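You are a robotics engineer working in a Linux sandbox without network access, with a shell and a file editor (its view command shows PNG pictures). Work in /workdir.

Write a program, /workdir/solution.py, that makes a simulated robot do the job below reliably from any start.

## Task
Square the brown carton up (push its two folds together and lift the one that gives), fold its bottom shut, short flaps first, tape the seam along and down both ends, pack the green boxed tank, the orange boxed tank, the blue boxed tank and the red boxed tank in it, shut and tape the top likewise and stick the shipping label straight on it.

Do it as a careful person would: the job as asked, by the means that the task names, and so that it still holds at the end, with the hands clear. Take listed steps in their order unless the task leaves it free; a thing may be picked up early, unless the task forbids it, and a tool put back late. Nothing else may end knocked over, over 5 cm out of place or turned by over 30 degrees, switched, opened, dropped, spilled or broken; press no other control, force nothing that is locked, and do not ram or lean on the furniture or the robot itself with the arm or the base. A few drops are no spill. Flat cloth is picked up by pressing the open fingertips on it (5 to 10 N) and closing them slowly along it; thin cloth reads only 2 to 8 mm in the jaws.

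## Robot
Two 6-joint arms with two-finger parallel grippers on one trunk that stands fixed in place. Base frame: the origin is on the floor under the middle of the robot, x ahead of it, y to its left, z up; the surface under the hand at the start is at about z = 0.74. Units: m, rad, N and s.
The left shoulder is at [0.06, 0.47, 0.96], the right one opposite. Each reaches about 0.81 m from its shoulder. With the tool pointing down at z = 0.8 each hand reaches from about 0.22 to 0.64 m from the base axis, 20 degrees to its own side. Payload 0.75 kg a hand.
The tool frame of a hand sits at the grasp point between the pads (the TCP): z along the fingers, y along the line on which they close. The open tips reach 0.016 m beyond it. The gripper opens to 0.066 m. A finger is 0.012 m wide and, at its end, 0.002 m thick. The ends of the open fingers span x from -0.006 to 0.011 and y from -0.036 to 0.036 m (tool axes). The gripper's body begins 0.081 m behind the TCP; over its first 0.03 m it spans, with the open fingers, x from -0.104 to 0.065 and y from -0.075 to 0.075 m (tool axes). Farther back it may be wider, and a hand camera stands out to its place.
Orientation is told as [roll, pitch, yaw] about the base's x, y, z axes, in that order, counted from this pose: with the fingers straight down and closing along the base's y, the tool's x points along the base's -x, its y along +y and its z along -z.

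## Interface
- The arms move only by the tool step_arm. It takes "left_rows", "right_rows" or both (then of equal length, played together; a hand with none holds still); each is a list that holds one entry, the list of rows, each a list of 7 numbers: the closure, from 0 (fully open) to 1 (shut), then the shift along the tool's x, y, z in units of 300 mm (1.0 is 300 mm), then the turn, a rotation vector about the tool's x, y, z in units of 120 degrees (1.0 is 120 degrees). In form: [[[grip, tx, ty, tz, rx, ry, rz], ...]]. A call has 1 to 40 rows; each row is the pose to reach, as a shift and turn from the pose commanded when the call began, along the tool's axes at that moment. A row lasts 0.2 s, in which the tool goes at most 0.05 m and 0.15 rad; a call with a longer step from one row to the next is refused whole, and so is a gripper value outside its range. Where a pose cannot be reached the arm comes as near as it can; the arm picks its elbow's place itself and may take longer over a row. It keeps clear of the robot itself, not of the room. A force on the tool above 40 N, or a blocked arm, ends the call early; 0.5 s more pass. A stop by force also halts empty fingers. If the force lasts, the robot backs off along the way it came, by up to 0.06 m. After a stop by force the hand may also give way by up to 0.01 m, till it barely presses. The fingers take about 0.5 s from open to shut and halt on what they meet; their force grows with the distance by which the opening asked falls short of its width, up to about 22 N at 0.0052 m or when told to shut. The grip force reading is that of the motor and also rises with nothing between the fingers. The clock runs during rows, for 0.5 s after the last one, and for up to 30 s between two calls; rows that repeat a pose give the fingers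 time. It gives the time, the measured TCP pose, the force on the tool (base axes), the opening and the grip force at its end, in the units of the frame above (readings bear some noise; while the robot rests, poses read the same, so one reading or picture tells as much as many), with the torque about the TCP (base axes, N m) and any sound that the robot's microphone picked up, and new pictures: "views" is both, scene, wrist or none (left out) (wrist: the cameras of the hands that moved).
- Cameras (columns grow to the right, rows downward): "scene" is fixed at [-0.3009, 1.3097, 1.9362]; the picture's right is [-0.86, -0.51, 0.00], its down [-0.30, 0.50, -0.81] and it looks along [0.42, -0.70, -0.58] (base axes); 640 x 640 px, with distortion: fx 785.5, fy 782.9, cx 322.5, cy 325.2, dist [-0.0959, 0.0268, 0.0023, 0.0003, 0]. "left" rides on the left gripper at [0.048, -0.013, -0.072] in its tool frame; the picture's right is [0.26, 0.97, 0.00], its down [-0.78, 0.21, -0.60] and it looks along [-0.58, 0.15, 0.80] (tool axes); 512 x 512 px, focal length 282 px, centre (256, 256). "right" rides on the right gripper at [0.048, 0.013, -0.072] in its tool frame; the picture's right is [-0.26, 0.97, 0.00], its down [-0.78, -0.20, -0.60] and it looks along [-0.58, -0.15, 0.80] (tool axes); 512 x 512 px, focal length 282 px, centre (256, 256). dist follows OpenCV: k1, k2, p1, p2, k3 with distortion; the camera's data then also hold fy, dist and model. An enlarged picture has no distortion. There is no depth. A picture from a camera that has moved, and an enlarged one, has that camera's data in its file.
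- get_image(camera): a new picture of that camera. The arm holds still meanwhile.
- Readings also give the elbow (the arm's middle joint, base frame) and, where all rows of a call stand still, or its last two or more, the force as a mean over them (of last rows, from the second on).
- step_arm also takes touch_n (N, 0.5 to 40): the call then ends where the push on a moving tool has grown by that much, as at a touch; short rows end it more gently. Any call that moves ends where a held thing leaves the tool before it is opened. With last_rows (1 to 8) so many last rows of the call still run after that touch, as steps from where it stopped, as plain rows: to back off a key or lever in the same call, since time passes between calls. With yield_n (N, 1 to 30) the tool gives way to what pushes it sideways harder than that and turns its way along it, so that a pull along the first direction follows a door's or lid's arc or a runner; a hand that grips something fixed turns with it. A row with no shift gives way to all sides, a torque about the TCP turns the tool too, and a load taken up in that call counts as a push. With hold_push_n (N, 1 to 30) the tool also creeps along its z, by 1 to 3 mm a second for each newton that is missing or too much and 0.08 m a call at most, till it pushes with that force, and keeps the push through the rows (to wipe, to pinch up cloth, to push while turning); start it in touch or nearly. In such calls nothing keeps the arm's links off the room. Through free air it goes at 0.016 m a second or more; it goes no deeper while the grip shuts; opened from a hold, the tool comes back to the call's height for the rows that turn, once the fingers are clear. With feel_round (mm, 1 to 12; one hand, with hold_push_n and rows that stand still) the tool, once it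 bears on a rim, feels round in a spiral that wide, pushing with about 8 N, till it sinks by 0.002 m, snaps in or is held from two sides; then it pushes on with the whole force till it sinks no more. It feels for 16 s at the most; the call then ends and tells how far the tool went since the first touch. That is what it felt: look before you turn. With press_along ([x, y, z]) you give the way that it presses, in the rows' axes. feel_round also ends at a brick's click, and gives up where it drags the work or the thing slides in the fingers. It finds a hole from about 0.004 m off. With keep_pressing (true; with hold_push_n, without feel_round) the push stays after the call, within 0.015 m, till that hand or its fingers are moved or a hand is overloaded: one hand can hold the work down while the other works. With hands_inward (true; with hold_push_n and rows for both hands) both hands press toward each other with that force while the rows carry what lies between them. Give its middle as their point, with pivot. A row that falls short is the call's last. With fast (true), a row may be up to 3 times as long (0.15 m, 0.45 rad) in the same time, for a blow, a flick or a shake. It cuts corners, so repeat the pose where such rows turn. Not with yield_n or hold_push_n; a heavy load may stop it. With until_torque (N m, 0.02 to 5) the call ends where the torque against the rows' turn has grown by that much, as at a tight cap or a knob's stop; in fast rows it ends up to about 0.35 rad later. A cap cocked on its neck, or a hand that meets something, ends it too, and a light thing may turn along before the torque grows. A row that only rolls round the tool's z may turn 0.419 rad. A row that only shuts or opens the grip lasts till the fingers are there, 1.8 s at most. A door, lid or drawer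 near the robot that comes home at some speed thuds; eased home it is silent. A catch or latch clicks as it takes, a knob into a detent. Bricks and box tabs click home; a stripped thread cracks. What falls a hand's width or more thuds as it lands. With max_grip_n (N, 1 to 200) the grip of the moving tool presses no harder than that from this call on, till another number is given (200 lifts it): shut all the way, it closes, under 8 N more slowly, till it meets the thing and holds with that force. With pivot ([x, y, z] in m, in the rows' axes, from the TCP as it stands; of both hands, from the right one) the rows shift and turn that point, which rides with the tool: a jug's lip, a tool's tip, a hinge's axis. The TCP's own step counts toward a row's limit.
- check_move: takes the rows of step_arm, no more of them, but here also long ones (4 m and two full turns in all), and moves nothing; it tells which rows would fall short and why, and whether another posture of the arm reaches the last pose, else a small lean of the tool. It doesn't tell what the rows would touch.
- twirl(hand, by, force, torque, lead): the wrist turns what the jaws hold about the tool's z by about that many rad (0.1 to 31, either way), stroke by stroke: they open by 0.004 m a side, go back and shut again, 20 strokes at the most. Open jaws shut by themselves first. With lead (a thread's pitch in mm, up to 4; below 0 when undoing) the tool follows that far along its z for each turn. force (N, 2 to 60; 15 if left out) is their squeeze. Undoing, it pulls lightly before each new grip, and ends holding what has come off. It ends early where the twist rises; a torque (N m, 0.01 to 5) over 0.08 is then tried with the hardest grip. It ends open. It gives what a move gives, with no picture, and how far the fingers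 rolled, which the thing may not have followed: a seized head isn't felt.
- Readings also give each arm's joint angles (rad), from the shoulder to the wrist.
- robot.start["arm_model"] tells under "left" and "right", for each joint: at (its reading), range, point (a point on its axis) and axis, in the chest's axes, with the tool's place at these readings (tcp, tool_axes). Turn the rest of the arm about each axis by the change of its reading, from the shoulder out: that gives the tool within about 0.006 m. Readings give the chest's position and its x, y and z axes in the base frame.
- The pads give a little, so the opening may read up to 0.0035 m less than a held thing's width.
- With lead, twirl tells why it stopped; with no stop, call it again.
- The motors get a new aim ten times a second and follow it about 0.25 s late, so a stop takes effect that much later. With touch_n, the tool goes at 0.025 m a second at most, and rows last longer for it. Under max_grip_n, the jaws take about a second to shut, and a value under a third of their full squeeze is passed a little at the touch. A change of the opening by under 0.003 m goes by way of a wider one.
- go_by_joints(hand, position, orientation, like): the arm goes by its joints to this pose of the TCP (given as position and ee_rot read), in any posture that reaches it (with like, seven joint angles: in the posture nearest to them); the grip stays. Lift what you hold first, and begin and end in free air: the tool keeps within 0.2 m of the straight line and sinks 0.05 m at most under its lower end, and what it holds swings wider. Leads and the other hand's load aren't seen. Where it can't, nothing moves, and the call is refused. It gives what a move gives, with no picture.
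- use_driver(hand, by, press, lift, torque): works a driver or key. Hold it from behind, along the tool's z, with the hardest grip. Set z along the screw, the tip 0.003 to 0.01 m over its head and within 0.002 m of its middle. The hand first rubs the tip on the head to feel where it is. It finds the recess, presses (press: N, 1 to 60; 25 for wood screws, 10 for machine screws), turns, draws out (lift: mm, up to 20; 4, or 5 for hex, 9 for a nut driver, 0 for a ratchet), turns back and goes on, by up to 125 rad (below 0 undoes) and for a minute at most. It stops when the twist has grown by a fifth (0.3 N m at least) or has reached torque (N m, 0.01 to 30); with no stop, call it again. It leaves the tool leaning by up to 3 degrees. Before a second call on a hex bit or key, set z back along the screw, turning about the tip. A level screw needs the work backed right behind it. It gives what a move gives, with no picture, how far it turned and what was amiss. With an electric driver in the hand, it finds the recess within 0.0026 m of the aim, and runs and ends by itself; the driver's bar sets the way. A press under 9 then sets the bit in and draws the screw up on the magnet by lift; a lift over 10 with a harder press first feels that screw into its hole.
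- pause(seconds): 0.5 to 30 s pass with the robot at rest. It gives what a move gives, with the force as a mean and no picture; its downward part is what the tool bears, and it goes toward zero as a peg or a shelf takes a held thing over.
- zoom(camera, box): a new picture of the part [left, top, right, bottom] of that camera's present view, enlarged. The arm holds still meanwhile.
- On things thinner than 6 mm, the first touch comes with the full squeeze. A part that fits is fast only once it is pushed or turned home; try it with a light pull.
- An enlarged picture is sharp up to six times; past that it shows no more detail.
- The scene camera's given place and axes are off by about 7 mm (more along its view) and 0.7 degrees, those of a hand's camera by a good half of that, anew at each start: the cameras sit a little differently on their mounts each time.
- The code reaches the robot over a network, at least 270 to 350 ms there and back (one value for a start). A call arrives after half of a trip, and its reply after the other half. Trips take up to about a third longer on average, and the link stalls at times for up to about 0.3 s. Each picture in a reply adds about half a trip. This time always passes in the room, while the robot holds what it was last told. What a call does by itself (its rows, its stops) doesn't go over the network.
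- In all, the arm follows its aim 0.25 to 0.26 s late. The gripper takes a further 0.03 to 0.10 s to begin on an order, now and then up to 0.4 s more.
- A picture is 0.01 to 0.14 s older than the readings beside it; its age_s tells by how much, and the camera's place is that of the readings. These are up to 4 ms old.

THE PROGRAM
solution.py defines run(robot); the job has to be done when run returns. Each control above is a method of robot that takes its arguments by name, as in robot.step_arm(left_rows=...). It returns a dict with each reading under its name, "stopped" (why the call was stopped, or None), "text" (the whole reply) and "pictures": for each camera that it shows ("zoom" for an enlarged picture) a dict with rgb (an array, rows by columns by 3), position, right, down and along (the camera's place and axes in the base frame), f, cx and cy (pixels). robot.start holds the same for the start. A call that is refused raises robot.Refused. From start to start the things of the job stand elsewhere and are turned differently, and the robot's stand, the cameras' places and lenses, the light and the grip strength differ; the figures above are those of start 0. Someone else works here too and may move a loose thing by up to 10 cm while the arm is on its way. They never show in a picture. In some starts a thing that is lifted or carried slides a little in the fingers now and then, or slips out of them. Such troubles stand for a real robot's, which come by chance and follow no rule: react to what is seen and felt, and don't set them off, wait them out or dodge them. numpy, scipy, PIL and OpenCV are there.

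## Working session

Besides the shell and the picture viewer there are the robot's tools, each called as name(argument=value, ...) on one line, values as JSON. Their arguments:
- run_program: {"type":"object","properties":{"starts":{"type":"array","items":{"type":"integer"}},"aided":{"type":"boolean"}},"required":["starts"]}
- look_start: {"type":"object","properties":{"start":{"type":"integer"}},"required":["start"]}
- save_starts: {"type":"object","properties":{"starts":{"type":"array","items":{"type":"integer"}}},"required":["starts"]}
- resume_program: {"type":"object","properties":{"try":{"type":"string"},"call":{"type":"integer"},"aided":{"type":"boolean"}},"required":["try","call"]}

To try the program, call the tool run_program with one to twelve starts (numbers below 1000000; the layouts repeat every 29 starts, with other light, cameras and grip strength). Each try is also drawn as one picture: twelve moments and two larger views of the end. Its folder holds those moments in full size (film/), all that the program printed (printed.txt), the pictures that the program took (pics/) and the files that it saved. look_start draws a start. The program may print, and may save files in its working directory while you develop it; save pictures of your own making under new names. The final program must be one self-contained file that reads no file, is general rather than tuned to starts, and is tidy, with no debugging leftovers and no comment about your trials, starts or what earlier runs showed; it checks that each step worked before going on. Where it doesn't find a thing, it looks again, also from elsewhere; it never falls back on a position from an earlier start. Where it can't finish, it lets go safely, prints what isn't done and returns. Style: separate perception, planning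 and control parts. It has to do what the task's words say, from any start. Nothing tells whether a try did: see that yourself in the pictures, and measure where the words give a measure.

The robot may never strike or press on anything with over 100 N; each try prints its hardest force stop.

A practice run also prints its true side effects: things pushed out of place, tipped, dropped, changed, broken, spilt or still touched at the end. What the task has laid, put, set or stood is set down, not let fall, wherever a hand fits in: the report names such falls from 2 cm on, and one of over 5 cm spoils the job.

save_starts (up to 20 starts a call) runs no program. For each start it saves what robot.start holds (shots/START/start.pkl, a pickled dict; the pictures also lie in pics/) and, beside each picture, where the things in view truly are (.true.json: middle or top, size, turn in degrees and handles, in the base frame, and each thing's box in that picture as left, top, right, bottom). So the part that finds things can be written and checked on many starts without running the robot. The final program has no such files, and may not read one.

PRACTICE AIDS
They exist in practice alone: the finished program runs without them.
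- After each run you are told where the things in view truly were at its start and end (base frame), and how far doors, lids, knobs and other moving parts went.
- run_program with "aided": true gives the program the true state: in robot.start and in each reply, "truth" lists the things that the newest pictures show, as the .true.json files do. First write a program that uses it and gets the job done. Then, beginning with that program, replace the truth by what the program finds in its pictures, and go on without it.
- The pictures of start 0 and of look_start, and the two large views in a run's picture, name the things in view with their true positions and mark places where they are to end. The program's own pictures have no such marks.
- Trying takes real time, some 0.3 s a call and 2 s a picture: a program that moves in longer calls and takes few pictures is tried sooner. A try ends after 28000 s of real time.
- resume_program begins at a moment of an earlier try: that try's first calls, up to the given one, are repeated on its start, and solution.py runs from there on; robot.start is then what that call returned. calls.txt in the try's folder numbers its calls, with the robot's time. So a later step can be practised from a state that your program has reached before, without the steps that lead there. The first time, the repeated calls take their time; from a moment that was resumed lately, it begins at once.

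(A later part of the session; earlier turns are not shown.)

```bash
cd /workdir && sed -n 1,380p src/7_job.py
```

```text
# ======================================================================
# Control: the steps of the job
# ======================================================================

SURVEY_VIEWS = np.array([(120, 45, 0.38, -100), (-10, 40, 0.37, 0), (10, 40, 0.4, -150), (40, 40, 0.4, -130),
                         (55, 40, 0.4, 90), (100, 40, 0.36, 90)])
NO_PUSH = {hand: np.zeros(3) for hand in HANDS}
LONG_FLAPS, SHORT_FLAPS = np.array([0, 2]), np.array([1, 3])      # the upper ones, the left hand's first


class Bench:
    """The robot with what it knows of the things on the table, and its ways of looking for them."""

    def __init__(self, robot):
        self.rig = Rig(robot)
        self.edge = 0.24                    # where the table begins
        self.flaps = np.zeros(8)            # the angles (degrees) at which the carton's flaps are expected
        self.places = {}
        self.gun_home = self.gun_dip = None  # where the tape gun belongs, and how it is gripped
        self.obstacles = {"unknown": [block((0.2, -0.6, TABLE), (0.8, 0.55, TABLE + 0.06))]}

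    @property
    def work_spot(self):
        return work_spot(self.edge, self.places["gun"])

    def note(self, name, frame, extents=None):
        self.places[name] = frame
        self.obstacles[name] = [block(*extent, frame) for extent in extents or EXTENTS[name]]

    def note_carton(self, frame, parts):
        corners = np.vstack([part for _, part in parts])
        self.note("carton", frame, [(corners.min(axis=0), corners.max(axis=0))])

    def note_standing_carton(self, frame, form=None):
        form = np.r_[0, self.flaps * DEG] if form is None else form
        self.note_carton(frame, carton_parts(np.r_[form[0], np.maximum(form[1:], 0)]))
        self.obstacles["flaps"] = [block_of(apply(frame, corners))
                                   for (_, corners), angle in zip(carton_parts(form)[1::3], self.flaps) if angle <= 0]

    def blocks(self, *without):
        return furniture(self.edge) + [one for name, own in self.obstacles.items() if name not in without for one in own]

    def travel(self, tools, **options):
        for hand, tool in tools.items():
            self.rig.travel(hand, tool, self.blocks(), **options)

    def park(self, *hands):
        self.travel({hand: PARKED[hand] for hand in hands})

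    def look(self, hands, target, dip, distance, aside=0, azimuth=None, spin=0):
        """Pictures of a target; each hand looks from its own side, or so many degrees aside of that."""
        there = []
        for hand in hands:
            away = np.subtract(target, SHOULDER[hand])
            wish = (np.arctan2(away[1], away[0]) / DEG + aside if azimuth is None else azimuth, dip, distance, spin)
            tool = vantage(hand, np.array(target), np.array(wish), self.blocks(), self.rig.beside(hand))
            if tool is not None:
                self.travel({hand: tool}, rest=1)
                there.append(hand)
        return [self.rig.picture(hand) for hand in there]

    def find(self, name, model, hands, dip, distance, middle=np.zeros(3), **options):
        """Look for a thing round its last known place, or where a part of it showed, from one side after another."""
        near = hint = self.places[name]
        earlier = []
        for aside, lower, further in ((0, 0, 0), (30, 6, 0.03), (-30, 6, 0.06), (0, 0, 0.14), (-15, 12, 0.02), (55, -8, 0.04)):
            new = self.look(hands, apply(hint, middle), dip - lower, distance + further, aside)
            for pictures in [new] + [earlier + new] * bool(earlier):
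                seen = locate(model, near, pictures, radius=0.22 if earlier else 0.13, **options)
                if seen.good:
                    return seen
            earlier, hint = new, seen.frame if seen.support > 0.3 else near
        raise Trouble(f"the {name} {'tank ' * (name in TANK_PAINTS)}isn't to be seen")

    def find_lying_carton(self, angle):
        seen = self.find("carton", lying_parts, HANDS, 45, 0.4, np.array([0, -0.08, 0.02]), form=[angle * DEG], unsure=[0.2])
        self.note_carton(seen.frame, lying_parts(seen.form))
        return seen.frame, seen.form[0] / DEG

    def find_carton(self, hands=HANDS):
        unsure = np.r_[0.1, np.repeat([0.15, 0.03], 4) * (self.flaps < 90)]
        seen = self.find("carton", carton_parts, hands, 38, 0.42, form=np.r_[0, self.flaps * DEG], unsure=unsure)
        self.note_standing_carton(seen.frame, seen.form)
        return seen

    def check_carton(self):
        """The carton's frame as both hands saw it, unless the left one now sees it elsewhere."""
        before = self.places["carton"]
        if is_near(self.find_carton(["left"]).frame, before, 0.008, 3):
            self.places["carton"] = before
        return self.places["carton"]

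    def seam_is_taped(self):
        carton = self.places["carton"]
        pictures = (self.look(["left"], apply(carton, (0, 0.08, 0.04)), 40, 0.28, azimuth=-55)
                    + self.look(["right"], apply(carton, (0, -0.1, 0.03)), 35, 0.26, azimuth=100, spin=90))
        carton = locate(carton_parts, carton, pictures, form=np.r_[0, self.flaps * DEG], unsure=np.r_[0.1, np.zeros(8)], radius=0.03).frame
        return untaped_spots(top_of(carton), pictures) == 0

    def survey(self):
        """Calibrate the arms on the flat carton and find all things."""
        rig, middle, pictures = self.rig, np.array([0.44, -0.06, TABLE]), []
        self.park("right")
        for hand, side in SIDE.items():
            own = [picture for azimuth, dip, distance, spin in SURVEY_VIEWS
                   for picture in self.look([hand], middle, dip, distance, azimuth=-side * azimuth, spin=-side * spin)]
            rig[hand].gain = colour_gain([picture.raw for picture in own])
            pictures += own
            self.park(hand)
        calibrate(rig.arms, pictures, {}, [40])
        flat = next(search(flat_parts(()), pose(middle + 0.06 * EY), 0.18, 0.5, pictures))
        flat = calibrate(rig.arms, pictures, {"carton": (flat_parts(()), flat)}, [40, 18])[0]["carton"]
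        things = {"carton": (flat_parts(()), flat)}
        areas = {"left": pose((0.46, flat[1, 3] + 0.29, TABLE + TANK[2] / 2)), "right": pose((0.53, flat[1, 3] - 0.4, TABLE + GUN_HEIGHT))}
        wide = {hand: [picture for aside in (-25, 25) for picture in self.look([hand], area[:3, 3], 55, 0.38, aside)]
                for hand, area in areas.items()}
        wanted = [(paint, tank_parts(paint), "left", areas["left"], {"swing": 1.47}) for paint in TANK_PAINTS]
        wanted += [("gun", gun_parts, "right", areas["right"], {}),
                   ("label", label_parts, "right", pose((0.6, -0.48, TABLE + LABEL_HEIGHT)), {"context": feeder_parts})]
        for name, model, hand, near, options in wanted:
            self.places[name], seen = near, locate(model, near, wide[hand], radius=0.2, **options)
            seen = seen if seen.good else self.find(name, model, [hand], 55, 0.36, **options)
            things[name] = model(())[::2], seen.frame
        frames, agreeing = calibrate(rig.arms, pictures + wide["left"] + wide["right"], things, [10, 6])
        if min(agreeing.values()) < 7:
            raise Trouble("the arms can't be calibrated on what the cameras show")
        self.edge, self.obstacles = table_edge(pictures), {}
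        self.note_carton(frames.pop("carton"), flat_parts(()))
        for name, frame in frames.items():
            self.note(name, frame)


def let_go(bench):
    """Back both hands off and put down what they hold; what has slipped out is expected below the hand."""
    rig = bench.rig
    for arm in rig.arms.values():
        if arm.has_lost_load:
            bench.note(arm.held, level(arm.tool @ inverse(arm.grip), bench.places[arm.held][2, 3]))
            arm.carry(None)
    for hand, arm in rig.arms.items():
        for offset in (0.05 * EZ - 0.02 * arm.goal[:3, 2], 0.04 * unit(SHOULDER[hand] + 0.5 * EZ - arm.tip)):
            with suppress(Trouble):
                rig.shift({hand: offset}, speed=0.05, push=NO_PUSH)
                break
    if rig["right"].held == "gun":
        put_gun_back(bench)
    if rig["left"].held:
        set_tank_down(bench, bench.places[rig["left"].held])
    rig["right"].carry(None)
    rig.set_jaws(left=FULL_OPENING, right=FULL_OPENING)


@contextmanager
def recovering(bench):
    """If there is trouble, free the hands for another try."""
    try:
        yield
    except Trouble as trouble:
        print(f"Setback: {trouble}.")
        let_go(bench)


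def slide_flat_carton(bench, angle, end):
    """Press the lying carton flat and drag it to a place."""
    rig, start, ys, tops = bench.rig, bench.places["carton"], (0.07, -0.2), np.array([0.007, 0.009])
    bench.travel(on_flat(start, ys, tops + 0.03 + SHORT * sin(angle)))
    rig.move(on_flat(start, ys, tops), speed=0.03)
    rig.push({hand: -5 * EZ for hand in HANDS})
    rig.move(paths([on_flat(blend(start, end, share), ys, tops) for share in (0.5, 1)]), speed=0.04, spin=0.2)
    rig.move(on_flat(end, ys, tops + 0.04), speed=0.06, push=NO_PUSH)
    bench.note_carton(end, flat_parts(()))


def bring_flat_carton(bench, angle):
    """Have the carton lie flat where there is room at both of its folds; returns its frame there."""
    for _ in range(3):
        end = roomy_place(bench.places["carton"], bench.edge, bench.blocks("carton")[1:])
        if angle > 8 or not is_near(bench.places["carton"], end, 0.008, 2.3):
            slide_flat_carton(bench, angle, end)
        frame, angle = bench.find_lying_carton(2)
        if is_near(frame, end, 0.018, 5):
            break
    return frame


def folds_held(rig, frame):
    """Whether the flat carton is still between the fingertips."""
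    return (rig["left"].tip - rig["right"].tip) @ frame[:3, 1] > LONG + SHORT - 0.004


def push_folds(bench, frame, force):
    """Push the two folds together till the right one gives. Returns the tips' heights on the table, or None if one slid off."""
    rig, ys, closed = bench.rig, AT_FOLDS, (0.135, -0.276)
    bench.travel(on_flat(frame, (0.1, -0.27), (0.05, 0.05)))
    rig.move(paths([on_flat(frame, y, (z, z)) for y, z in (((0.1, -0.27), 0.016), (ys, 0.014), (ys, 0.006))]), speed=0.05)
    rig.settle(*HANDS)
    rig.move(on_flat(frame, ys, (0, 0)), speed=0.01, push={hand: -5 * EZ for hand in HANDS})
    heights = np.clip([rig[hand].tip[2] - TABLE for hand in HANDS], -0.004, 0.003)
    rig.move(on_flat(frame, ys, heights + (0.0005, 0.0015)), push=NO_PUSH)
    rig.move(on_flat(frame, closed, heights + (0.0005, 0.0015)), speed=0.03)
    rig.push(inward(frame[:3, 1], 8), rest=0)
    rig.move(on_flat(frame, closed, heights + (0.0005, 0.019)), speed=0.03)
    for stage in ((16, 5, 0.002), (22, 5, 0.002), (force, 12, 0), (7, 14, -0.004)):
        if folds_held(rig, frame):
            rig.squeeze(*stage)
    return heights if folds_held(rig, frame) else None


def lift_fold(bench, frame, force):
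    """Make a fold give, raise it and let it sink to where it stays."""
    rig, along, heights = bench.rig, frame[:3, 1], push_folds(bench, frame, force)
    frame = between_tips(frame, rig["left"].tip, rig["right"].tip)
    if heights is not None:
        rig.move(paths([lifting_fold(frame, heights, angle) for angle in (11, 15, 20, 25)]), speed=0.06, push=inward(along, 9))
        frames = [shifted(frame, -0.004 * k * along) for k in range(1, 6)]
        rig.move(paths([lifting_fold(frame, heights, angle) for frame, angle in zip(frames, range(35, 76, 10))]),
                 speed=0.06, push=inward(along, 2))
        frame = frames[-1]
        rig.move(paths([lifting_fold(frame, heights, angle, 0.004) for angle in range(67, 26, -10)]
                       + [lifting_fold(frame, heights, 27, 0.025)]), speed=0.08, push=NO_PUSH)
    rig.shift({"left": 0.06 * EZ + 0.005 * along, "right": 0.04 * EZ}, push=NO_PUSH)
    bench.note_carton(frame, lying_parts([22 * DEG]))


def check_hold(rig, to_left):
    """Hands that press toward each other go past their goals once nothing is between them."""
    left, right = (rig[hand].tip - apply(rig[hand].goal, TIP) for hand in HANDS)
    if (right - left) @ to_left > 0.009:
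        raise Trouble("the carton has slipped from the fingers")


def stand_up(bench, frame, angle):
    """Take the opened carton by its folds, stand it on its top flaps and bend it past square so that it stays square."""
    rig, along = bench.rig, frame[:3, 1]
    loose = lying_cradles(frame, angle + 3, (0.006, 0.02))
    bench.travel({hand: shifted(tool, 0.045 * EZ) for hand, tool in loose.items()})
    rig.move({hand: shifted(tool, 0.01 * EZ) for hand, tool in loose.items()})
    rig.move(loose, speed=0.02)
    rig.move(lying_cradles(frame, angle + 10), speed=0.04, push=inward(along, 4))
    for opened, dip, *gaps in ((50, 50, 0.066, 0.06), (68, 25, 0.05, 0.04), (76, 15, 0.04, 0.04), (84, 15, 0.052, 0.052), (92, 15, 0.066, 0.066)):
        rig.move(rocked_cradles(frame, opened, dip, gaps), speed=0.08, spin=0.5, opening=dict(zip(HANDS, gaps)), push=inward(along, 3))
        check_hold(rig, along)
    start, place = frame @ pose((0, -0.08, 0)), (np.clip(bench.edge + 0.12, 0.39, 0.45), -0.05)
    end = pose((*place, TABLE), start[:3, :3])
    rolling = ((94, 5, 0.2), (98, 30, 0.22), (104, 60, 0.22), (109, 85, 0.175), (111, 90, 0.15), (113, 90, 0.131))
    rig.move(paths([rolled_cradles(shifted(blend(start, end, roll / 90), height * EZ), opened, roll) for opened, roll, height in rolling]),
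             speed=0.1, spin=0.6, push=inward(along, 4))
    middle = spot((*place, 92), TABLE + 0.13)
    rig.move(paths([rolled_cradles(blend(shifted(end, 0.131 * EZ), middle, share), 113 + 17 * share, 90) for share in (0.5, 1)]),
             speed=0.05, push=inward(middle[:3, 1], 4))
    rig.move(paths([rolled_cradles(spot((*place, azimuth), TABLE + 0.13), opened, 90, back)
                    for opened, azimuth, back in ((115, 98, 0), (100, 102, 0), (90, 102, 0), (90, 102, 0.045))]), speed=0.04, push=NO_PUSH)
    bench.note_standing_carton(spot((*place, 70), TABLE + LONG_HINGE + FLAP))


def shift_carton(bench, seen, place):
    """Slide the standing carton between the fingertips to a place, or half the way if it has far to turn."""
    rig, start, end = bench.rig, seen.frame, spot(place, seen.frame[2, 3])
    end = blend(start, end, 1 if apart(start, end)[1] < 48 * DEG else 0.5)
    holds = plan_shift(start, end, bench.blocks("carton", "flaps"), bench.obstacles["flaps"])
    force = 8 if bench.flaps[4:].any() else 6       # walls with open flaps at both ends are weaker

    def go(share, push, speed=0.08, **where):
        frame = blend(start, end, share)
        rig.move({hand: on_wall(frame, hold, **where) for hand, hold in holds.items()}, speed=speed, spin=0.4,
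                 push=inward(frame[:3, :3] @ heading(holds["left"][0] * DEG), push))

    rig.set_jaws(left=FULL_OPENING, right=FULL_OPENING)
    bench.travel({hand: on_wall(start, hold, 0.02) for hand, hold in holds.items()})
    go(0, 0, 0.04)
    go(0, force)
    for share in np.linspace(0, 1, 2 + int(apart(start, end)[1] / 0.3))[1:]:
        go(share, force, rise=0.002)
    go(1, force, rise=-0.002)
    go(1, 0, 0.05, out=0.02)
    bench.note_standing_carton(end, seen.form)


def bring_carton(bench, place):
    """Have the carton stand at a place; returns its sighting there."""
    for _ in range(6):
        seen = bench.find_carton()
        if is_near(seen.frame, spot(place, seen.frame[2, 3]), 0.012, 5):
            return seen
        shift_carton(bench, seen, place)
    raise Trouble("the carton doesn't stay where it is put")


def square_up(bench):
    clear_work_area(bench)
    angle = 0
    for force in (26, 24, 27, 23, 29, 25):
        with recovering(bench):
            lift_fold(bench, bring_flat_carton(bench, angle), force)
        frame, angle = bench.find_lying_carton(20)
        if angle > 13:
            with recovering(bench):
                stand_up(bench, frame, angle)
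                if abs(bench.find_carton().form[0]) < 12 * DEG:
                    return
            bench.places["carton"] = frame
            angle = bench.find_lying_carton(25)[1]
    raise Trouble("the carton can't be squared up")


def crease_short_flaps(bench):
    """Bend the upper short flaps in past level, so that they stay nearly flat."""
    rig, rim = bench.rig, shifted(bench.places["carton"], SHORT_HINGE * EZ)
    rig.set_jaws(left=FULL_OPENING, right=0 if faces_away(rim) else FULL_OPENING)
    bench.travel(on_short_flaps(rim, 0, 0.028))
    rig.move(paths([on_short_flaps(rim, *step) for step in ((0, 0.008), (20, 0.002), (45, 0))]), speed=0.05)
    rig.move(paths([on_short_flaps(rim, angle) for angle in (65, 85, 105, 126)]), speed=0.05, push={hand: -4 * EZ for hand in HANDS})
    rig.wait(7)
    rig.move(paths([on_short_flaps(rim, *step) for step in ((100, 0), (70, 0), (60, 0.01), (60, 0.07))]), speed=0.08, push=NO_PUSH)
    rig.set_jaws(right=FULL_OPENING)
    bench.flaps[SHORT_FLAPS] = 75


def fold_long_flaps(bench):
    """Fold the upper long flaps over the short ones, which the right hand holds down till the first one covers them."""
    rig, seen = bench.rig, bring_carton(bench, bench.work_spot)
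    rim = shifted(seen.frame, SHORT_HINGE * EZ)
    angles = np.clip(seen.form[1 + LONG_FLAPS] / DEG - 2, bench.flaps[LONG_FLAPS], 20)
    left_way, right_way = (onto_long_edge(hand, rim, angle) for hand, angle in zip(HANDS, angles))
    rig.set_jaws(left=0)
    bench.travel({"right": over_seam(rim, 0, 0.11), "left": left_way[0]})
    rig.move({"right": over_seam(rim, 0, 0.01)}, speed=0.08)
    rig.move({"right": over_seam(rim, -0.003, -0.034)}, speed=0.03, push={"right": -3 * EZ})
    rig.move({"left": left_way[1:]}, speed=0.04)
    rig.move({"left": [on_long_edge("left", rim, angle) for angle in (31, 43)]}, speed=0.04, push={"left": -4 * EZ})
    rig.move({"right": [over_seam(rim, *step) for step in ((-0.008, -0.015), (-0.015, 0.01), (-0.025, 0.06, 75), (-0.04, 0.12, 70))]},
             speed=0.06, push={"right": 0 * EZ})
    rig.move({"left": [on_long_edge("left", rim, angle) for angle in (50, 60, 75, 90)]}, speed=0.05, opening={"right": 0})
    bench.travel({"right": right_way[0]})
    rig.move({"left": [on_long_edge("left", rim, angle) for angle in (75, 60, 45)]
              + [on_long_edge("left", rim, 45, 0.01), on_long_face(rim, 45, 0.02)]}, speed=0.08, push={"left": 0 * EZ})
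    rig.move({"left": [on_long_face(rim, angle) for angle in (45, 60, 75, 91)]}, speed=0.06, push={"left": -4 * EZ})
    rig.push({"left": -10 * EZ})
    rig.move({"right": right_way[1:]}, speed=0.04)
    rig.move({"right": [on_long_edge("right", rim, angle) for angle in (31, 43, 50, 60, 75, 90)]}, speed=0.045, push={"right": -4 * EZ})
    rig.wait(6)
    heights = [rig[hand].tip[2] - rim[2, 3] for hand in HANDS]
    rig.move({"right": [on_long_edge("right", rim, angle) for angle in (75, 60, 45)] + [on_long_edge("right", rim, 45, 0.04)]},
             speed=0.08, push={"right": 0 * EZ})
    rig.move({"left": [on_long_face(rim, angle) for angle in (75, 60, 45)] + [on_long_face(rim, 45, 0.03)]}, speed=0.08, push={"left": 0 * EZ})
    rig.set_jaws(left=FULL_OPENING, right=FULL_OPENING)
    if not all(-0.008 < height < 0.025 for height in heights):
        raise Trouble("the flaps don't go down")
    bench.flaps[LONG_FLAPS] = 50


def take_gun(bench):
    """Grip the tape gun by its handle and raise it."""
    rig, expected = bench.rig, bench.places["gun"]
    rig.set_jaws(right=0.055)
    for _ in range(4):
        lying = bench.find("gun", gun_parts, ["right"], 62, 0.24, swing=1.2).frame
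        bench.note("gun", lying)
        bench.gun_dip, way = plan_gun_grasp(lying, bench.blocks("gun")[1:])
        bench.travel({"right": way[0]}, rest=1)
        seen = locate(gun_parts, lying, [rig.picture("right")])
        if not seen.good or apart(seen.frame, lying)[0] < 0.012:
            break
        bench.note("gun", seen.frame)
    if bench.gun_home is None:
        bench.gun_home = blend(expected, lying, 0.5)
    rig.move({"right": way[1]}, speed=0.06)
    rig.settle("right")
    rig.set_jaws(right=0)
    if abs(rig["right"].width - 0.022) > 0.004:
        rig.set_jaws(right=0.055)
        raise Trouble("the jaws have missed the tape gun's handle")
    rig["right"].carry("gun", gun_grip(bench.gun_dip))
    del bench.obstacles["gun"]
    rig.move({"right": way[2:]}, speed=0.1, spin=0.5)


def put_gun_back(bench):
```

```bash
cd /workdir && sed -n 380,720p src/7_job.py
```

```text
def put_gun_back(bench):
    rig, way = bench.rig, plan_gun_grasp(bench.gun_home, bench.blocks()[1:], [bench.gun_dip])[1][::-1]
    bench.park("left")
    bench.travel({"right": way[0]})
    rig.move({"right": way[:-1]}, speed=0.08, spin=0.5)
    rig["right"].carry(None)
    rig.move({"right": way[-2]})
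    rig.set_jaws(right=0.045)
    rig.move({"right": way[-1]})
    bench.note("gun", bench.gun_home)
    rig.set_jaws(right=FULL_OPENING)


def seen_grip(bench, top, grip):
    """The gun sags in the jaws as it is raised: show it to the left camera, and return the grip as it is."""
    rig = bench.rig
    bench.travel({"right": gun_on(top, -0.17, 0.07, 110) @ grip})
    neck = rig["right"].tool @ inverse(grip) @ pose(GUN_NECK)
    for aside in (0, 15, -15):
        pictures = bench.look(["left"], apply(top, (0, -0.17, 0.08)), 25, 0.26, azimuth=yaw_of(top) / DEG - 90 + aside)
        seen = fit(held_gun_parts, neck, np.zeros(0), [0.006, 0.0005, 0.002, 0.01, 0.03, 0.004], pictures, (20, 14, 9, 5, 3, 2))
        if seen.support > 0.45 and seen.count > 30:
            return pose(GUN_NECK) @ inverse(seen.frame) @ rig["right"].tool
    raise Trouble("the tape gun isn't to be seen in the hand")


def run_tape(bench, carton):
    """Roll tape up the far end, along the seam and down the near end, and cut it."""
    top = top_of(carton)
    rig, planned, (across, ahead, _) = bench.rig, bench.rig["right"].grip, top[:3, :3].T
    grip = seen_grip(bench, top, planned)
    end, height = OUTSIDE[1] + ROLLER_RADIUS - 0.004, ROLLER_RADIUS - 0.002

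    def tools(steps):
        return [within_reach(shifted(gun_on(top, *step), 0.003 * across), grip, np.sign(step[0])) for step in steps]

    def lead(*steps):
        rig.move({"right": tools(steps)}, speed=0.05, push=NO_PUSH)

    def roll(way, force, steps, run_out=()):
        rig.stroke("right", tools(steps), axes(way, x=across), force, tools(run_out))

    bench.travel({"left": holding_down(top, -0.003, 0.075, 0.07)})
    lead((-0.185, 0.02, 130), (-0.17, -0.055, 143))
    rig.move({"left": holding_down(top, -0.003, 0.075, 0.025)}, speed=0.05)
    rig.move({"left": holding_down(top, -0.002, 0.075, 0)}, speed=0.03, opening={"left": 0.04}, push={"left": -14 * EZ})
    roll(ahead, 4.3, [(-end, z, 143) for z in (-0.055, -0.04, -0.023, -0.006)], [(-end, 0.002, 143)])
    lead((-end - 0.004, 0.015, 135), (-0.128, 0.022, 115), (-0.11, 0.018, 85))
    roll(-EZ, 6, [(y, height, 79) for y in (-0.109, -0.085, -0.055, -0.025)])
    rig.move({"left": holding_down(top, 0, 0.075, 0.04)}, speed=0.05, push=NO_PUSH, opening={"left": FULL_OPENING})
    bench.flaps[:4] = 90
    bench.note_standing_carton(carton)
    bench.travel({"left": holding_down(top, 0.062, 0.025, 0.025, 50, -160)})
    rig.move({"left": holding_down(top, 0.062, 0.025, 0, 50, -160)}, speed=0.03, push={"left": -12 * EZ})
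    grip = blend(grip, planned, 0.3)
    roll(-EZ, 6, [(y, height, handle) for y, handle in ((-0.02, 79), (0.01, 78), (0.04, 77), (0.068, 73), (0.092, 66))],
         [(0.108, height, 58), (0.118, height, 50)])
    lead((0.132, 0.016, 40), (end + 0.009, 0.01, 28), (end + 0.01, -0.012, 20))
    roll(-ahead, 4.3, [(end, z, np.interp(top[2, 3] + z, (0.79, 0.83), (27, 20))) for z in (-0.012, -0.025, -0.04, -0.053)])
    lead((end + 0.004, -0.055, 45), (end + 0.006, -0.055, 60), (end + 0.014, -0.055, 80))
    lead((0.2, -0.055, 60), (0.24, -0.055, 60))
    rig.move({"left": holding_down(top, 0.08, 0.03, 0.03, 50, -160)}, speed=0.1, push=NO_PUSH)


def tape_seam(bench):
    """Tape the upper seam, and once more if the tape shows a gap."""
    for _ in range(4):
        bring_carton(bench, bench.work_spot)
        with recovering(bench):
            take_gun(bench)
            run_tape(bench, bench.check_carton())
            put_gun_back(bench)
            if bench.seam_is_taped():
                return
    raise Trouble("the tape doesn't cover the seam")


def shut_flaps(bench):
    crease_short_flaps(bench)
    with recovering(bench):
        return fold_long_flaps(bench)
    return fold_long_flaps(bench)


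def turn_over(bench):
    """Lift the carton between the fingertips and turn it end over end onto its taped bottom."""
    rig, start = bench.rig, bring_carton(bench, TURN_SPOT).frame
    end, dips = spot(PACK_SPOT, TABLE + OUTSIDE[2]), np.array([42, 50])

    def holds(frame, rise, tilt, roll=0, out=0.0):
        spin = about(apply(frame, rise * EZ), frame[:3, 0] * roll * DEG)
        return {hand: spin @ frame @ tip_at((side * (OUTSIDE[0] + out + 0.005 * sin(abs(dip))), 0, rise), pointing(90 + 90 * side, dip))
                for (hand, side), dip in zip(SIDE.items(), tilt * dips * cos(roll))}

    rig.set_jaws(left=FULL_OPENING, right=0.012)
    bench.travel(holds(start, -0.011, 1, out=0.02))
    rig.move(holds(start, -0.011, 1), speed=0.04, push=inward(start[:3, 0], 3))
    rig.push(inward(start[:3, 0], 8))
    rig.move(paths([holds(start, rise, tilt) for rise, tilt in ((0.02, 1), (0.06, 0.6), (0.1, 0.2))]), speed=0.06, spin=0.3)
    rig.move(paths([holds(start, 0.1, 0.2, roll) for roll in range(10, 181, 10)]), speed=0.06, spin=0.5)
    high = shifted(start, 0.089 * EZ)
    rig.move(paths([holds(blend(high, end, share), 0.011, min(1, 0.2 + share), 180) for share in np.linspace(0.1, 1, 10)]),
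             speed=0.06, spin=0.3)
    rig.move(holds(end, 0.009, 1, 180, 0.02), speed=0.05, push=NO_PUSH)
    bench.flaps = np.roll(bench.flaps, 4)
    bench.note_standing_carton(end)
    rig.set_jaws(right=FULL_OPENING)
    bench.find_carton()


def flare_long_flaps(bench, seen):
    """Bend the upper long flaps outward, both at once so that the carton stays put."""
    rig, behind = bench.rig, SHORT / 2 - FLAP * np.sin(seen.form[1 + LONG_FLAPS]) - 0.017
    rig.set_jaws(left=0, right=0)
    bench.travel(inside_long_flaps(seen.frame, behind, 0.1))
    rig.move(paths([inside_long_flaps(seen.frame, *step) for step in ((behind, 0.068), ((0.09, 0.09), 0.061), ((0.122, 0.122), 0.055))]), speed=0.04)
    rig.wait(5)
    rig.move(paths([inside_long_flaps(seen.frame, (0.085, 0.085), z) for z in (0.07, 0.11)]), speed=0.06)
    rig.set_jaws(left=FULL_OPENING, right=FULL_OPENING)
    bench.flaps[LONG_FLAPS] = -16
    bench.note_standing_carton(seen.frame)


def grip_tank(bench, paint, tumbled):
    """Shut the left jaws on a tank; one that has tumbled may lie on its side. Returns the grip's lean and cant."""
    rig, options = bench.rig, {"swing": 1.47, "form": [0], "unsure": [0.006 * tumbled]}
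    rig.set_jaws(left=FULL_OPENING)
    for _ in range(6):
        tool, lean, cant = plan_tank_grasp(bench.places[paint], bench.blocks(paint)[1:])
        bench.travel({"left": shifted(tool, 0.07 * EZ)}, rest=1)
        seen = locate(tank_parts(paint), bench.places[paint], [rig.picture("left")], **options)
        seen = seen if seen.good else bench.find(paint, tank_parts(paint), ["left"], 52, 0.28, **options)
        tool = seen.frame @ inverse(bench.places[paint]) @ tool
        moved = not is_near(seen.frame, bench.places[paint], 0.012, 6)
        bench.note(paint, level(tool @ inverse(tank_grip(lean, cant)), TABLE + TANK[2] / 2))
        if not moved:
            break
    rig.move({"left": shifted(tool, 0.025 * EZ)}, speed=0.08)
    rig.settle("left")
    rig.move({"left": tool}, speed=0.04)
    rig.set_jaws(left=0)
    return lean, cant


def take_tank(bench, paint, tumbled=False):
    """Lift a tank with the left hand; one that only canted jaws reach is first drawn nearer."""
    rig = bench.rig
    for _ in range(3):
        lean, cant = grip_tank(bench, paint, tumbled)
        if not cant:
            rig["left"].carry(paint, tank_grip(lean))
            del bench.obstacles[paint]
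            return rig.shift({"left": 0.06 * EZ}, speed=0.08)
        nearer = 0.05 * unit((SHOULDER["left"] - rig["left"].tip) * (1, 1, 0))
        rig.shift({"left": nearer}, speed=0.04)
        rig.set_jaws(left=FULL_OPENING)
        rig.shift({"left": 0.06 * EZ}, speed=0.08)
        bench.note(paint, shifted(bench.places[paint], nearer))
    raise Trouble(f"the {paint} tank is out of reach")


def set_tank_down(bench, place):
    rig, paint, tool = bench.rig, bench.rig["left"].held, place @ bench.rig["left"].grip
    bench.travel({"left": shifted(tool, 0.06 * EZ)})
    rig.settle("left")
    rig.move({"left": tool}, speed=0.05)
    rig["left"].carry(None)
    rig.set_jaws(left=FULL_OPENING)
    rig.shift({"left": 0.06 * EZ}, speed=0.1)
    bench.note(paint, place)


def clear_work_area(bench):
    """Set tanks that are in the way further to the left; if that isn't enough, all of them, the outer ones first."""
    places = bench.places
    corner = bench.edge, max(apply(places[paint], box(-TANK / 2, TANK / 2))[:, 1].max() for paint in TANK_PAINTS)
    flat = roomy_place(places["carton"], bench.edge, bench.blocks("carton")[1:])

    def further(paint):
        return plan_set_down(places[paint], corner, bench.blocks(paint)[1:])

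    chosen = [paint for paint in TANK_PAINTS if in_the_way(places[paint], flat)]
    if any(further(paint)[1, 3] < NEAREST_TANK for paint in chosen):
        chosen = TANK_PAINTS
    for paint in sorted(chosen, key=lambda paint: -places[paint][1, 3]):
        place = further(paint)
        for tumbled in (False, True) * (place is not places[paint]):
            with recovering(bench):
                take_tank(bench, paint, tumbled)
                set_tank_down(bench, place)
                break


def stow_tank(bench, berth):
    """Lower the held tank into the carton, feeling for a gap if it meets another; shove the one before aside and set it down."""
    rig, arm, carton = bench.rig, bench.rig["left"], bench.find_carton(["right"]).frame
    at = partial(in_carton, carton, arm.grip)

    def sinks(y, height):
        rig.move({"left": at(y, height)}, speed=0.04)
        return arm.tool[2, 3] < arm.goal[2, 3] + 0.011

    bench.travel({"left": at(berth[0], 0.205, 50)})
    rig.move({"left": [at(berth[0], 0.11), at(berth[0], 0.055)]}, speed=0.08)
    if apart(arm.tool, arm.goal)[0] > 0.015:
        raise Trouble("the tank doesn't go into the carton")
    for y in berth[0] * np.array([1, 0.6, 1.3, 0.2, -0.4, -0.8, -1.2, 0]):
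        if sinks(y, 0.055) and sinks(y, 0.026) and sinks(y, 0.011):
            for y in berth[1:]:
                sinks(y, 0.011)
            rig.move({"left": in_carton(carton, tank_grip(), y, -0.001)}, speed=0.04)
            break
        sinks(y, 0.055 if y else 0.04)
    arm.carry(None)
    rig.set_jaws(left=0.058)
    rig.move({"left": at(y, 0.055)}, speed=0.05)
    rig.move({"left": [at(y, 0.11), at(y, 0.205, 50)]}, speed=0.12)


def pack_tank(bench, paint, berth):
    """Get a tank into the carton; after a setback, look for it there and then on the table."""
    for tumbled in (False, True, True, True):
        with recovering(bench):
            take_tank(bench, paint, tumbled)
            stow_tank(bench, berth)
            return
        carton = bench.find_carton(["right"]).frame
        if shows_inside(paint, carton, bench.look(["left"], carton[:3, 3], 80, 0.3, azimuth=-90, spin=180)):
            return
        bench.note(paint, bench.find(paint, tank_parts(paint), ["left"], 55, 0.34, swing=1.47, form=[0], unsure=[0.006]).frame)
    raise Trouble(f"the {paint} tank can't be packed")


def pack(bench):
    """Stand the tanks side by side across the carton."""
    flare_long_flaps(bench, bring_carton(bench, PACK_SPOT))
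    bench.park("right")
    for paint, berth in zip(TANK_PAINTS, BERTHS):
        pack_tank(bench, paint, berth)


def shut_top(bench):
    bring_carton(bench, bench.work_spot)
    shut_flaps(bench)


def take_label(bench, place):
    """Pinch the label's free end and peel it off its feeder; returns the hand's swing."""
    rig = bench.rig
    for _ in range(3):
        label = bench.find("label", label_parts, ["right"], 60, 0.18, context=feeder_parts).frame
        bench.note("label", label)
        swing, pitch = plan_pinch(label, place, bench.blocks("label", "carton"))
        bench.travel({"right": pinch(label, -0.075, 0, pitch, swing)}, opening={"right": 0.016})
        rig.settle("right")
        seen = locate(label_parts, label, [rig.picture("right")], radius=0.03)
        if seen.support > 0.5 and apart(seen.frame, label)[0] < 0.02:
            break
        rig.set_jaws(right=0.04)
    rig.move({"right": pinch(label, -0.045, 0, pitch, swing)}, speed=0.03)
    rig.settle("right")
    rig.set_jaws(right=0)
    rig.move({"right": [pinch(label, x, z, pitch, swing) for x, z in ((-0.05, 0.02), (-0.06, 0.06), (-0.07, 0.14))]}, speed=0.05)
    rig["right"].carry("label", pinch(np.eye(4), -0.045, 0, 0, swing))
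    return swing


def aim_label(bench, top, swing):
    """Show the held label to the left camera; returns the place to aim at, allowing for how it has turned in the jaws."""
    rig, place = bench.rig, label_place(top)
    bench.travel({"right": pinch(place, -0.03, 0.09, 15, swing)})
    rig.settle("right")
    pictures = bench.look(["left"], apply(place, (0.01, 0, 0.07)), 58, 0.24, azimuth=yaw_of(top) / DEG - 90)
    expected = drooping(rig["right"].tool @ inverse(rig["right"].grip))
    seen = fit(label_parts, expected, np.zeros(0), [0.004, 0.008, 0.002, 0.02, 0.05, 0.15], pictures, (28, 20, 14, 9, 5, 3, 2))
    if seen.count < 10:
        raise Trouble("the label isn't in the fingers")
    _, aside, _, _, _, yaw = offset_of(inverse(expected) @ seen.frame) * seen.good
    return place @ inverse(pose(aside * EY, turn(yaw * EZ)))


def lay_label(bench, top, aim, swing):
    """Lay the label on, far end first, and pat it down while the right hand draws out from under it."""
    rig = bench.rig
    rig.move({"right": [pinch(aim, *step, swing) for step in ((-0.03, 0.085, 15), (-0.032, 0.05, 15), (-0.044, 0.025, 20), (-0.048, 0.007, 28))]},
             speed=0.03)
    rig["right"].carry(None)

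    def over(y, z):
        return holding_down(top, LABEL_PLACE[0], LABEL_PLACE[1] + y, z, 52)

    bench.travel({"left": over(0.04, 0.03)}, opening={"left": 0.04})
    for y in (0.045, 0.015, -0.01, -0.03, -0.048):
        rig.move({"left": [over(y, 0.012), over(y, 0)]}, speed=0.04)
        rig.push({"left": -8 * EZ})
        if y == 0.015:
            rig.set_jaws(right=0.006)
            rig.move({"right": pinch(aim, -0.08, 0.009, 28, swing)}, speed=0.02)
            rig.move({"right": pinch(aim, -0.14, 0.06, 28, swing)})
        rig.shift({"left": 0.015 * EZ}, push=NO_PUSH)
    rig.move({"left": over(0, 0.05)})
    rig.set_jaws(left=FULL_OPENING, right=FULL_OPENING)


def stick_label(bench):
    for _ in range(3):
        top = top_of(bring_carton(bench, bench.work_spot).frame)
        with recovering(bench):
            swing = take_label(bench, label_place(top))
            top = top_of(bench.check_carton())
            lay_label(bench, top, aim_label(bench, top, swing), swing)
            break
    place = bench.places["label"] = label_place(top_of(bench.find_carton().frame))
    if not is_near(bench.find("label", label_parts, HANDS, 60, 0.3).frame, place, 0.04, 10):
        raise Trouble("the label isn't straight on the carton")


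STEPS = (("finding the things", Bench.survey), ("squaring the carton up", square_up), ("folding the bottom shut", shut_flaps),
         ("taping the bottom", tape_seam), ("turning the carton over", turn_over), ("packing the tanks", pack),
         ("folding the top shut", shut_top), ("taping the top", tape_seam), ("sticking the label on", stick_label))


def run(robot):
    bench = Bench(robot)
    for done, (_, step) in enumerate(STEPS):
        try:
            step(bench)
        except (Trouble, robot.Refused) as trouble:
            print(f"Stopped: {trouble}. Not done: {', '.join(name for name, _ in STEPS[done:])}.")
            with suppress(Trouble, robot.Refused):
                let_go(bench)
            break
    else:
        print("The carton is packed, taped and labelled.")
    with suppress(Trouble, robot.Refused):
        bench.park(*HANDS)
```

```bash
cd /workdir && cat /tmp/h.py | head -60; cat src/1_geometry.py | sed -n 95,210p
```

```text
import sys; sys.argv=['v']; exec(open('/workdir/v.py').read().split("if __name__")[0])
    return axes(heading(azimuth * DEG, dip * DEG), x=heading(azimuth * DEG, (dip + 90) * DEG)) @ turn(EZ * roll * DEG)


def sin(degrees):
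    return np.sin(degrees * DEG)


def cos(degrees):
    return np.cos(degrees * DEG)


def yaw_of(frame):
    return np.arctan2(frame[1, 0], frame[0, 0])


def level(frame, height):
    """A frame laid flat at a height."""
    return pose((*frame[:2, 3], height), turn(yaw_of(frame) * EZ))


def offset_of(frame):
    return np.r_[frame[:3, 3], turn_vector(frame[:3, :3])]


# ======================================================================
# Arm kinematics
# ======================================================================

HANDS = ("left", "right")
OTHER = {"left": "right", "right": "left"}
SIDE = {"left": 1, "right": -1}
SHOULDER = {"left": np.array([0.06, 0.47, 0.96]), "right": np.array([0.06, -0.47, 0.96])}
UPPER_ARM, ELBOW_BEND, FOREARM, HAND_LENGTH = 0.30585, 0.19596, 0.3, 0.1997
JOINT_LOW = np.array([-3.054, -1.815, 0.2, -3.054, -1.832, -3.054])
JOINT_HIGH = np.array([3.054, 1.221, 3.106, 3.054, 2.199, 3.054])
JOINT_SIGN = {"left": np.array([-1, 1, 1, -1, 1, -1]), "right": np.ones(6)}
JOINT_AXIS = (EZ, EY, EY, EZ, EY, EZ)
LINK = (np.zeros(3), UPPER_ARM * np.array([np.sin(ELBOW_BEND), 0, np.cos(ELBOW_BEND)]),
        FOREARM * EZ, np.zeros(3), np.zeros(3), HAND_LENGTH * EZ)
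CAMERA_MOUNT = {"left": pose([0.0485, -0.013, -0.0725], turn([-0.5437, -0.418, 1.265])),
                "right": pose([0.0482, 0.013, -0.072], turn([-0.4476, -0.5825, 1.76]))}
FULL_OPENING = 0.066
TIP = np.array([0.003, 0, 0.016])          # between the fingertips, in the tool frame
TIP_EDGE = np.array([0.005, 0, 0])         # from there to their edge on the camera's side


def tip_at(place, rotation, edge=0):
    """The tool pose that has the fingertips, or their edge on one side, at a place."""
    return pose(np.asarray(place) - rotation @ (TIP + edge * TIP_EDGE), rotation)


def joints_from_reading(hand, angles):
    return np.delete(np.asarray(angles, float), 2) * JOINT_SIGN[hand]


def joints_to_reading(hand, q):
    return np.insert(q * JOINT_SIGN[hand], 2, 0.0).tolist()


def link_frames(hand, q):
    """Frames of the six links, each at its joint, and that of the tool."""
    position, rotation, frames = SHOULDER[hand], np.eye(3), []
    for angle, axis, link in zip(q, JOINT_AXIS, LINK):
        rotation = rotation @ turn(axis * angle)
        frames.append(pose(position, rotation))
        position = position + rotation @ link
    return frames + [pose(position, rotation)]


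def forward(hand, q):
    return link_frames(hand, q)[-1]


def postures(hand, tool):
    """Both wrist postures for a tool pose, and the reach that is left over (below 0: too far)."""
    wrist = tool[:3, 3] - HAND_LENGTH * tool[:3, 2] - SHOULDER[hand]
    distance = np.linalg.norm(wrist)
    bend = np.arccos(np.clip((distance ** 2 - UPPER_ARM ** 2 - FOREARM ** 2) / (2 * UPPER_ARM * FOREARM), -1, 1))
    lean = np.arctan2(np.hypot(wrist[0], wrist[1]), wrist[2])
    lean -= np.arctan2(FOREARM * np.sin(bend), UPPER_ARM + FOREARM * np.cos(bend))
    arm = [np.arctan2(wrist[1], wrist[0]), lean - ELBOW_BEND, bend + ELBOW_BEND]
    r = (turn(EZ * arm[0]) @ turn(EY * (arm[1] + arm[2]))).T @ tool[:3, :3]
    roll, pitch, spin = np.arctan2(r[1, 2], r[0, 2]), np.arccos(np.clip(r[2, 2], -1, 1)), np.arctan2(r[2, 1], -r[2, 0])
    both = [np.array(arm + [roll, pitch, spin]), np.array(arm + [wrap(roll + np.pi), -pitch, wrap(spin + np.pi)])]
    return both, UPPER_ARM + FOREARM - distance


def nearest_posture(hand, tool, near):
    """Joint angles for a tool pose that continue from `near`; they may lie out of range."""
    both, spare = postures(hand, tool)
    both = [near + wrap(q - near) for q in both]
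    return min(both, key=lambda q: np.abs(q - near).sum()), spare


def joint_room(q):
    return min((q - JOINT_LOW).min(), (JOINT_HIGH - q).min())


def follow(hand, q, tools):
    """Joint angles along a path of tool poses from q on, and the least room (rad) that they leave."""
    trail, room = [], np.inf
    for a, b in zip(tools[:1] + tools, tools):
        count = int(max(np.divide(apart(a, b), (0.04, 0.2)))) + 1
        for k in range(count):
            after, spare = nearest_posture(hand, blend(a, b, (k + 1) / count), q)
            room = min(room, joint_room(after), 10 * spare, 0.9 - np.abs(after - q).max())
            q = after
            trail.append(q)
    return trail, room


TOOL_DOWN = np.diag([-1.0, 1.0, -1.0])


def rotation_to_reading(rotation):
    return Rotation.from_matrix(rotation @ TOOL_DOWN).as_euler("xyz").tolist()
```

```bash
cd /workdir && ./v.py calls 062:69 476-490 gf | cut -c1-220; ls runs | tail -12
```

```text
# 69
476 425 G-7,-112,5 w21.8 T-3,-112,12 d-0  rip
477 425 G-6,-89,9 w21.8 T-3,-89,12 d0  rip
478 425 G-3,-87,7 w21.8 T2,-82,11 d-1  rip
479 425 G0,-90,8 w21.8 T6,-85,12 d-1  rip, rip
480 425 G-4,-56,8 w21.8 T-2,-55,11 d-1  rip
486 425 G-7,-58,-6 w21.8 T-1,-54,11 d-2  
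488 142 G-27,-50,37 w21.8 T-22,-45,53 d-2  
489 379 G-26,-49,39 w21.8 T-22,-44,55 d-2  
490 380 G-104,-248,-26 w21.8  snap
062_start69
062_start74
L_start0
L_start1
L_start2
L_start3
L_start4
L_start5
L_start6
L_start7
L_start8
L_start9
```

```bash
cd /workdir && sed -n 1,60p v.py; ls runs/062_start69 | head -20
```

```text
#!/usr/bin/env python3
"""v.py log RUN | calls RUN [regex] [cols] | seen RUN [regex] | fits RUN regex [size] | pics RUN regex [size] | shots RUN [regex] [size]; regex also 'a-b' for call numbers"""
import sys,os; sys.path.insert(0,'/workdir/exp')
from recs import *
os.chdir('/workdir')
def load(d,name):
    out=[]
    if os.path.exists(f'{d}/{name}.pkl'):
        f=open(f'{d}/{name}.pkl','rb')
        while f.peek(1): out.append(pickle.load(f))
    return out
def mm(v): return ','.join(str(int(round(x*1000))) for x in np.ravel(v))
def dg(v): return ','.join(str(int(round(x/DEG))) for x in np.ravel(v))
def pic(m):
    a=FakeArm(m['h']); a.reading,a.width=m['reading'],m['width']; vars(a).update(m['cal']); p=Picture(dict(m,rgb=cv2.imdecode(m['png'],1)),a,m['beside']); p.meta=m; return p
def named(T,n): return next((t for t in T or [] if t['name']==n),None)
def carton(T):
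    c=named(T,'brown carton'); W=[t for t in T or [] if t['name'].endswith('wall')]
    if not c or not W: return None
    th=180-W[0]['now'] if 'back' in W[0]['name'] else W[0]['now']; ax=np.array(W[0].get('axis',EZ),float); L,R,B=[named(T,f'brown carton {w} wall') for w in('left','right','back')]
    mid=(np.array(L['centre'])+R['centre'])/2 if L and R else (np.array(B['centre'])+c['centre'])/2 if B else np.array(c['centre'])
    az=np.arctan2(*np.subtract(L['centre'],R['centre'])[1::-1])/DEG if L and R else c['yaw']
    return mid,170+wrap(az-170,180),th,np.arccos(min(1,abs(unit(ax)[2])))/DEG
def flaps(T,e): return ','.join(f"{t['now']:.0f}" if (t:=named(T,f'brown carton {w} {e} flap')) else '_' for w in('left','right','front','back'))
def tool(r,h): return forward(h,joints_from_reading(h,r[h+'_joint angles'])+r['zero'][h])
def true_roller(r):
    T=r['truth']; t=named(T,'red tape gun'); c=carton(T); G=tool(r,'right')@inverse(r['grip']); W=[named(T,'brown carton'+w) for w in('',' back wall')]
    if not(t and c and all(W)): return None
    mid=(np.array(W[0]['centre'])+W[1]['centre'])/2; az=yaw_of(r['carton'])/DEG+90; az+=wrap(W[0]['yaw']-az,180); N=spot((*mid[:2],az),mid[2]+OUTSIDE[2])
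    a,b=G[:3,:3]@unit([.0935,.018,0]),unit(np.subtract(t['centre'],t['handles'][0])); w=np.cross(a,b)
    return apply(inverse(N),t['centre']+turn(w)@G[:3,:3]@ROLLER),w@G[:3,:3]/DEG
def pick(rx,x):
    if re.fullmatch(r'[\d,-]+',rx): return any(int(p.split('-')[0])<=x['n']<=int(p.split('-')[-1]) for p in rx.split(','))
    return re.match(rx,x['who'])
if __name__=='__main__':
  cmd,run,*A=sys.argv[1:]; rx=A[0] if A else ''; ims=[]
  for d in sorted(glob.glob(f"runs/{run.replace(':','_start')}"+'*'*(':' not in run))):
    tag=d.split('start')[-1]; label=lambda im,t:cv2.putText(np.ascontiguousarray(im),f'{tag}:{t}',(4,im.shape[0]//18),0,im.shape[0]/520,(255,255,0),2)
    if cmd=='log': print(tag,*[l.strip().replace('STEP ','S').replace(' call ','@') for l in open(d+'/log.txt')],sep=' | ')
    if cmd=='calls':
        cols=A[1] if len(A)>1 else 'ct'; R=load(d,'rec')
        for r,nx in zip(R,R[1:]): r['truth']=nx.get('truth') if nx['call']=='zoom' else r.get('truth')
        R=[r for r in R if 'left_width' in r and pick(rx,r)]; print('#',tag)
        for r,nx in zip(R,R[1:]+[{}]):
            if nx.get('who')==r['who'] and 'a' not in cols and not r['stopped'] and not r.get('heard'): continue
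            T=r.get('truth'); c=carton(T); o=[r['n'],r['who'].split(':')[-1]]; C=r['carton'] if r['carton'] is not None else np.eye(4)
            if 'c' in cols and c: o+=[f'C{mm(c[0])} az{c[1]:.0f} th{c[2]:.1f} t{c[3]:.0f}']
            if 'k' in cols and c: N=inverse(spot((*c[0][:2],c[1]),c[0][2])); o+=[f"K{mm(p)}/{wrap(t['yaw']-c[1]-90,180):.0f}" for t in T if t['name']=='boxed tank' and np.linalg.norm((p:=apply(N,t['centre']))[:2])<.15]
            if 'b' in cols: o+=[flaps(T,'bottom')]
            if 'u' in cols: o+=[flaps(T,'top')]
            for h in HANDS:
                if 't' in cols or h[0] in cols: o+=[h[0].upper()+mm(apply(inverse(C)@tool(r,h),TIP))]+[f"w{r[h+'_width']*1000:.1f}"]*('w' in cols)+['F'+mm(np.array(r[h+'_ft_force'])@C[:3,:3]/1000)]*('f' in cols)
            if 'g' in cols and r.get('grip') is not None: o+=['G'+mm(apply(inverse(C)@tool(r,'right')@inverse(r['grip']),ROLLER)-OUTSIDE*EZ),f"w{r['right_width']*1000:.1f}"]+(['T'+mm(t[0]),f'd{t[1][2]:.0f}'] if (t:=true_roller(r)) else [])
            print(*o,(r['stopped'] or '')[:50],r.get('heard') or '')
    if cmd in('seen','fits'):
        M={m['n']:m for m in load(d,'meta')}
        for s in load(d,'seen'):
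            s['n']=s['ns'][-1] if s['ns'] else 0
            if not(pick(rx,s) or re.match(rx,s['name'])) or not s['ns']: continue
            T=[t for n in s['ns'] for t in M[n]['truth'] or []]; F=s['frame']; c=carton(T); t=None
calls.txt
cams.pkl
felt.txt
film
film.png
log.txt
marks.pkl
meta.pkl
pics
printed.txt
rec.pkl
seen.pkl
solution.py
```

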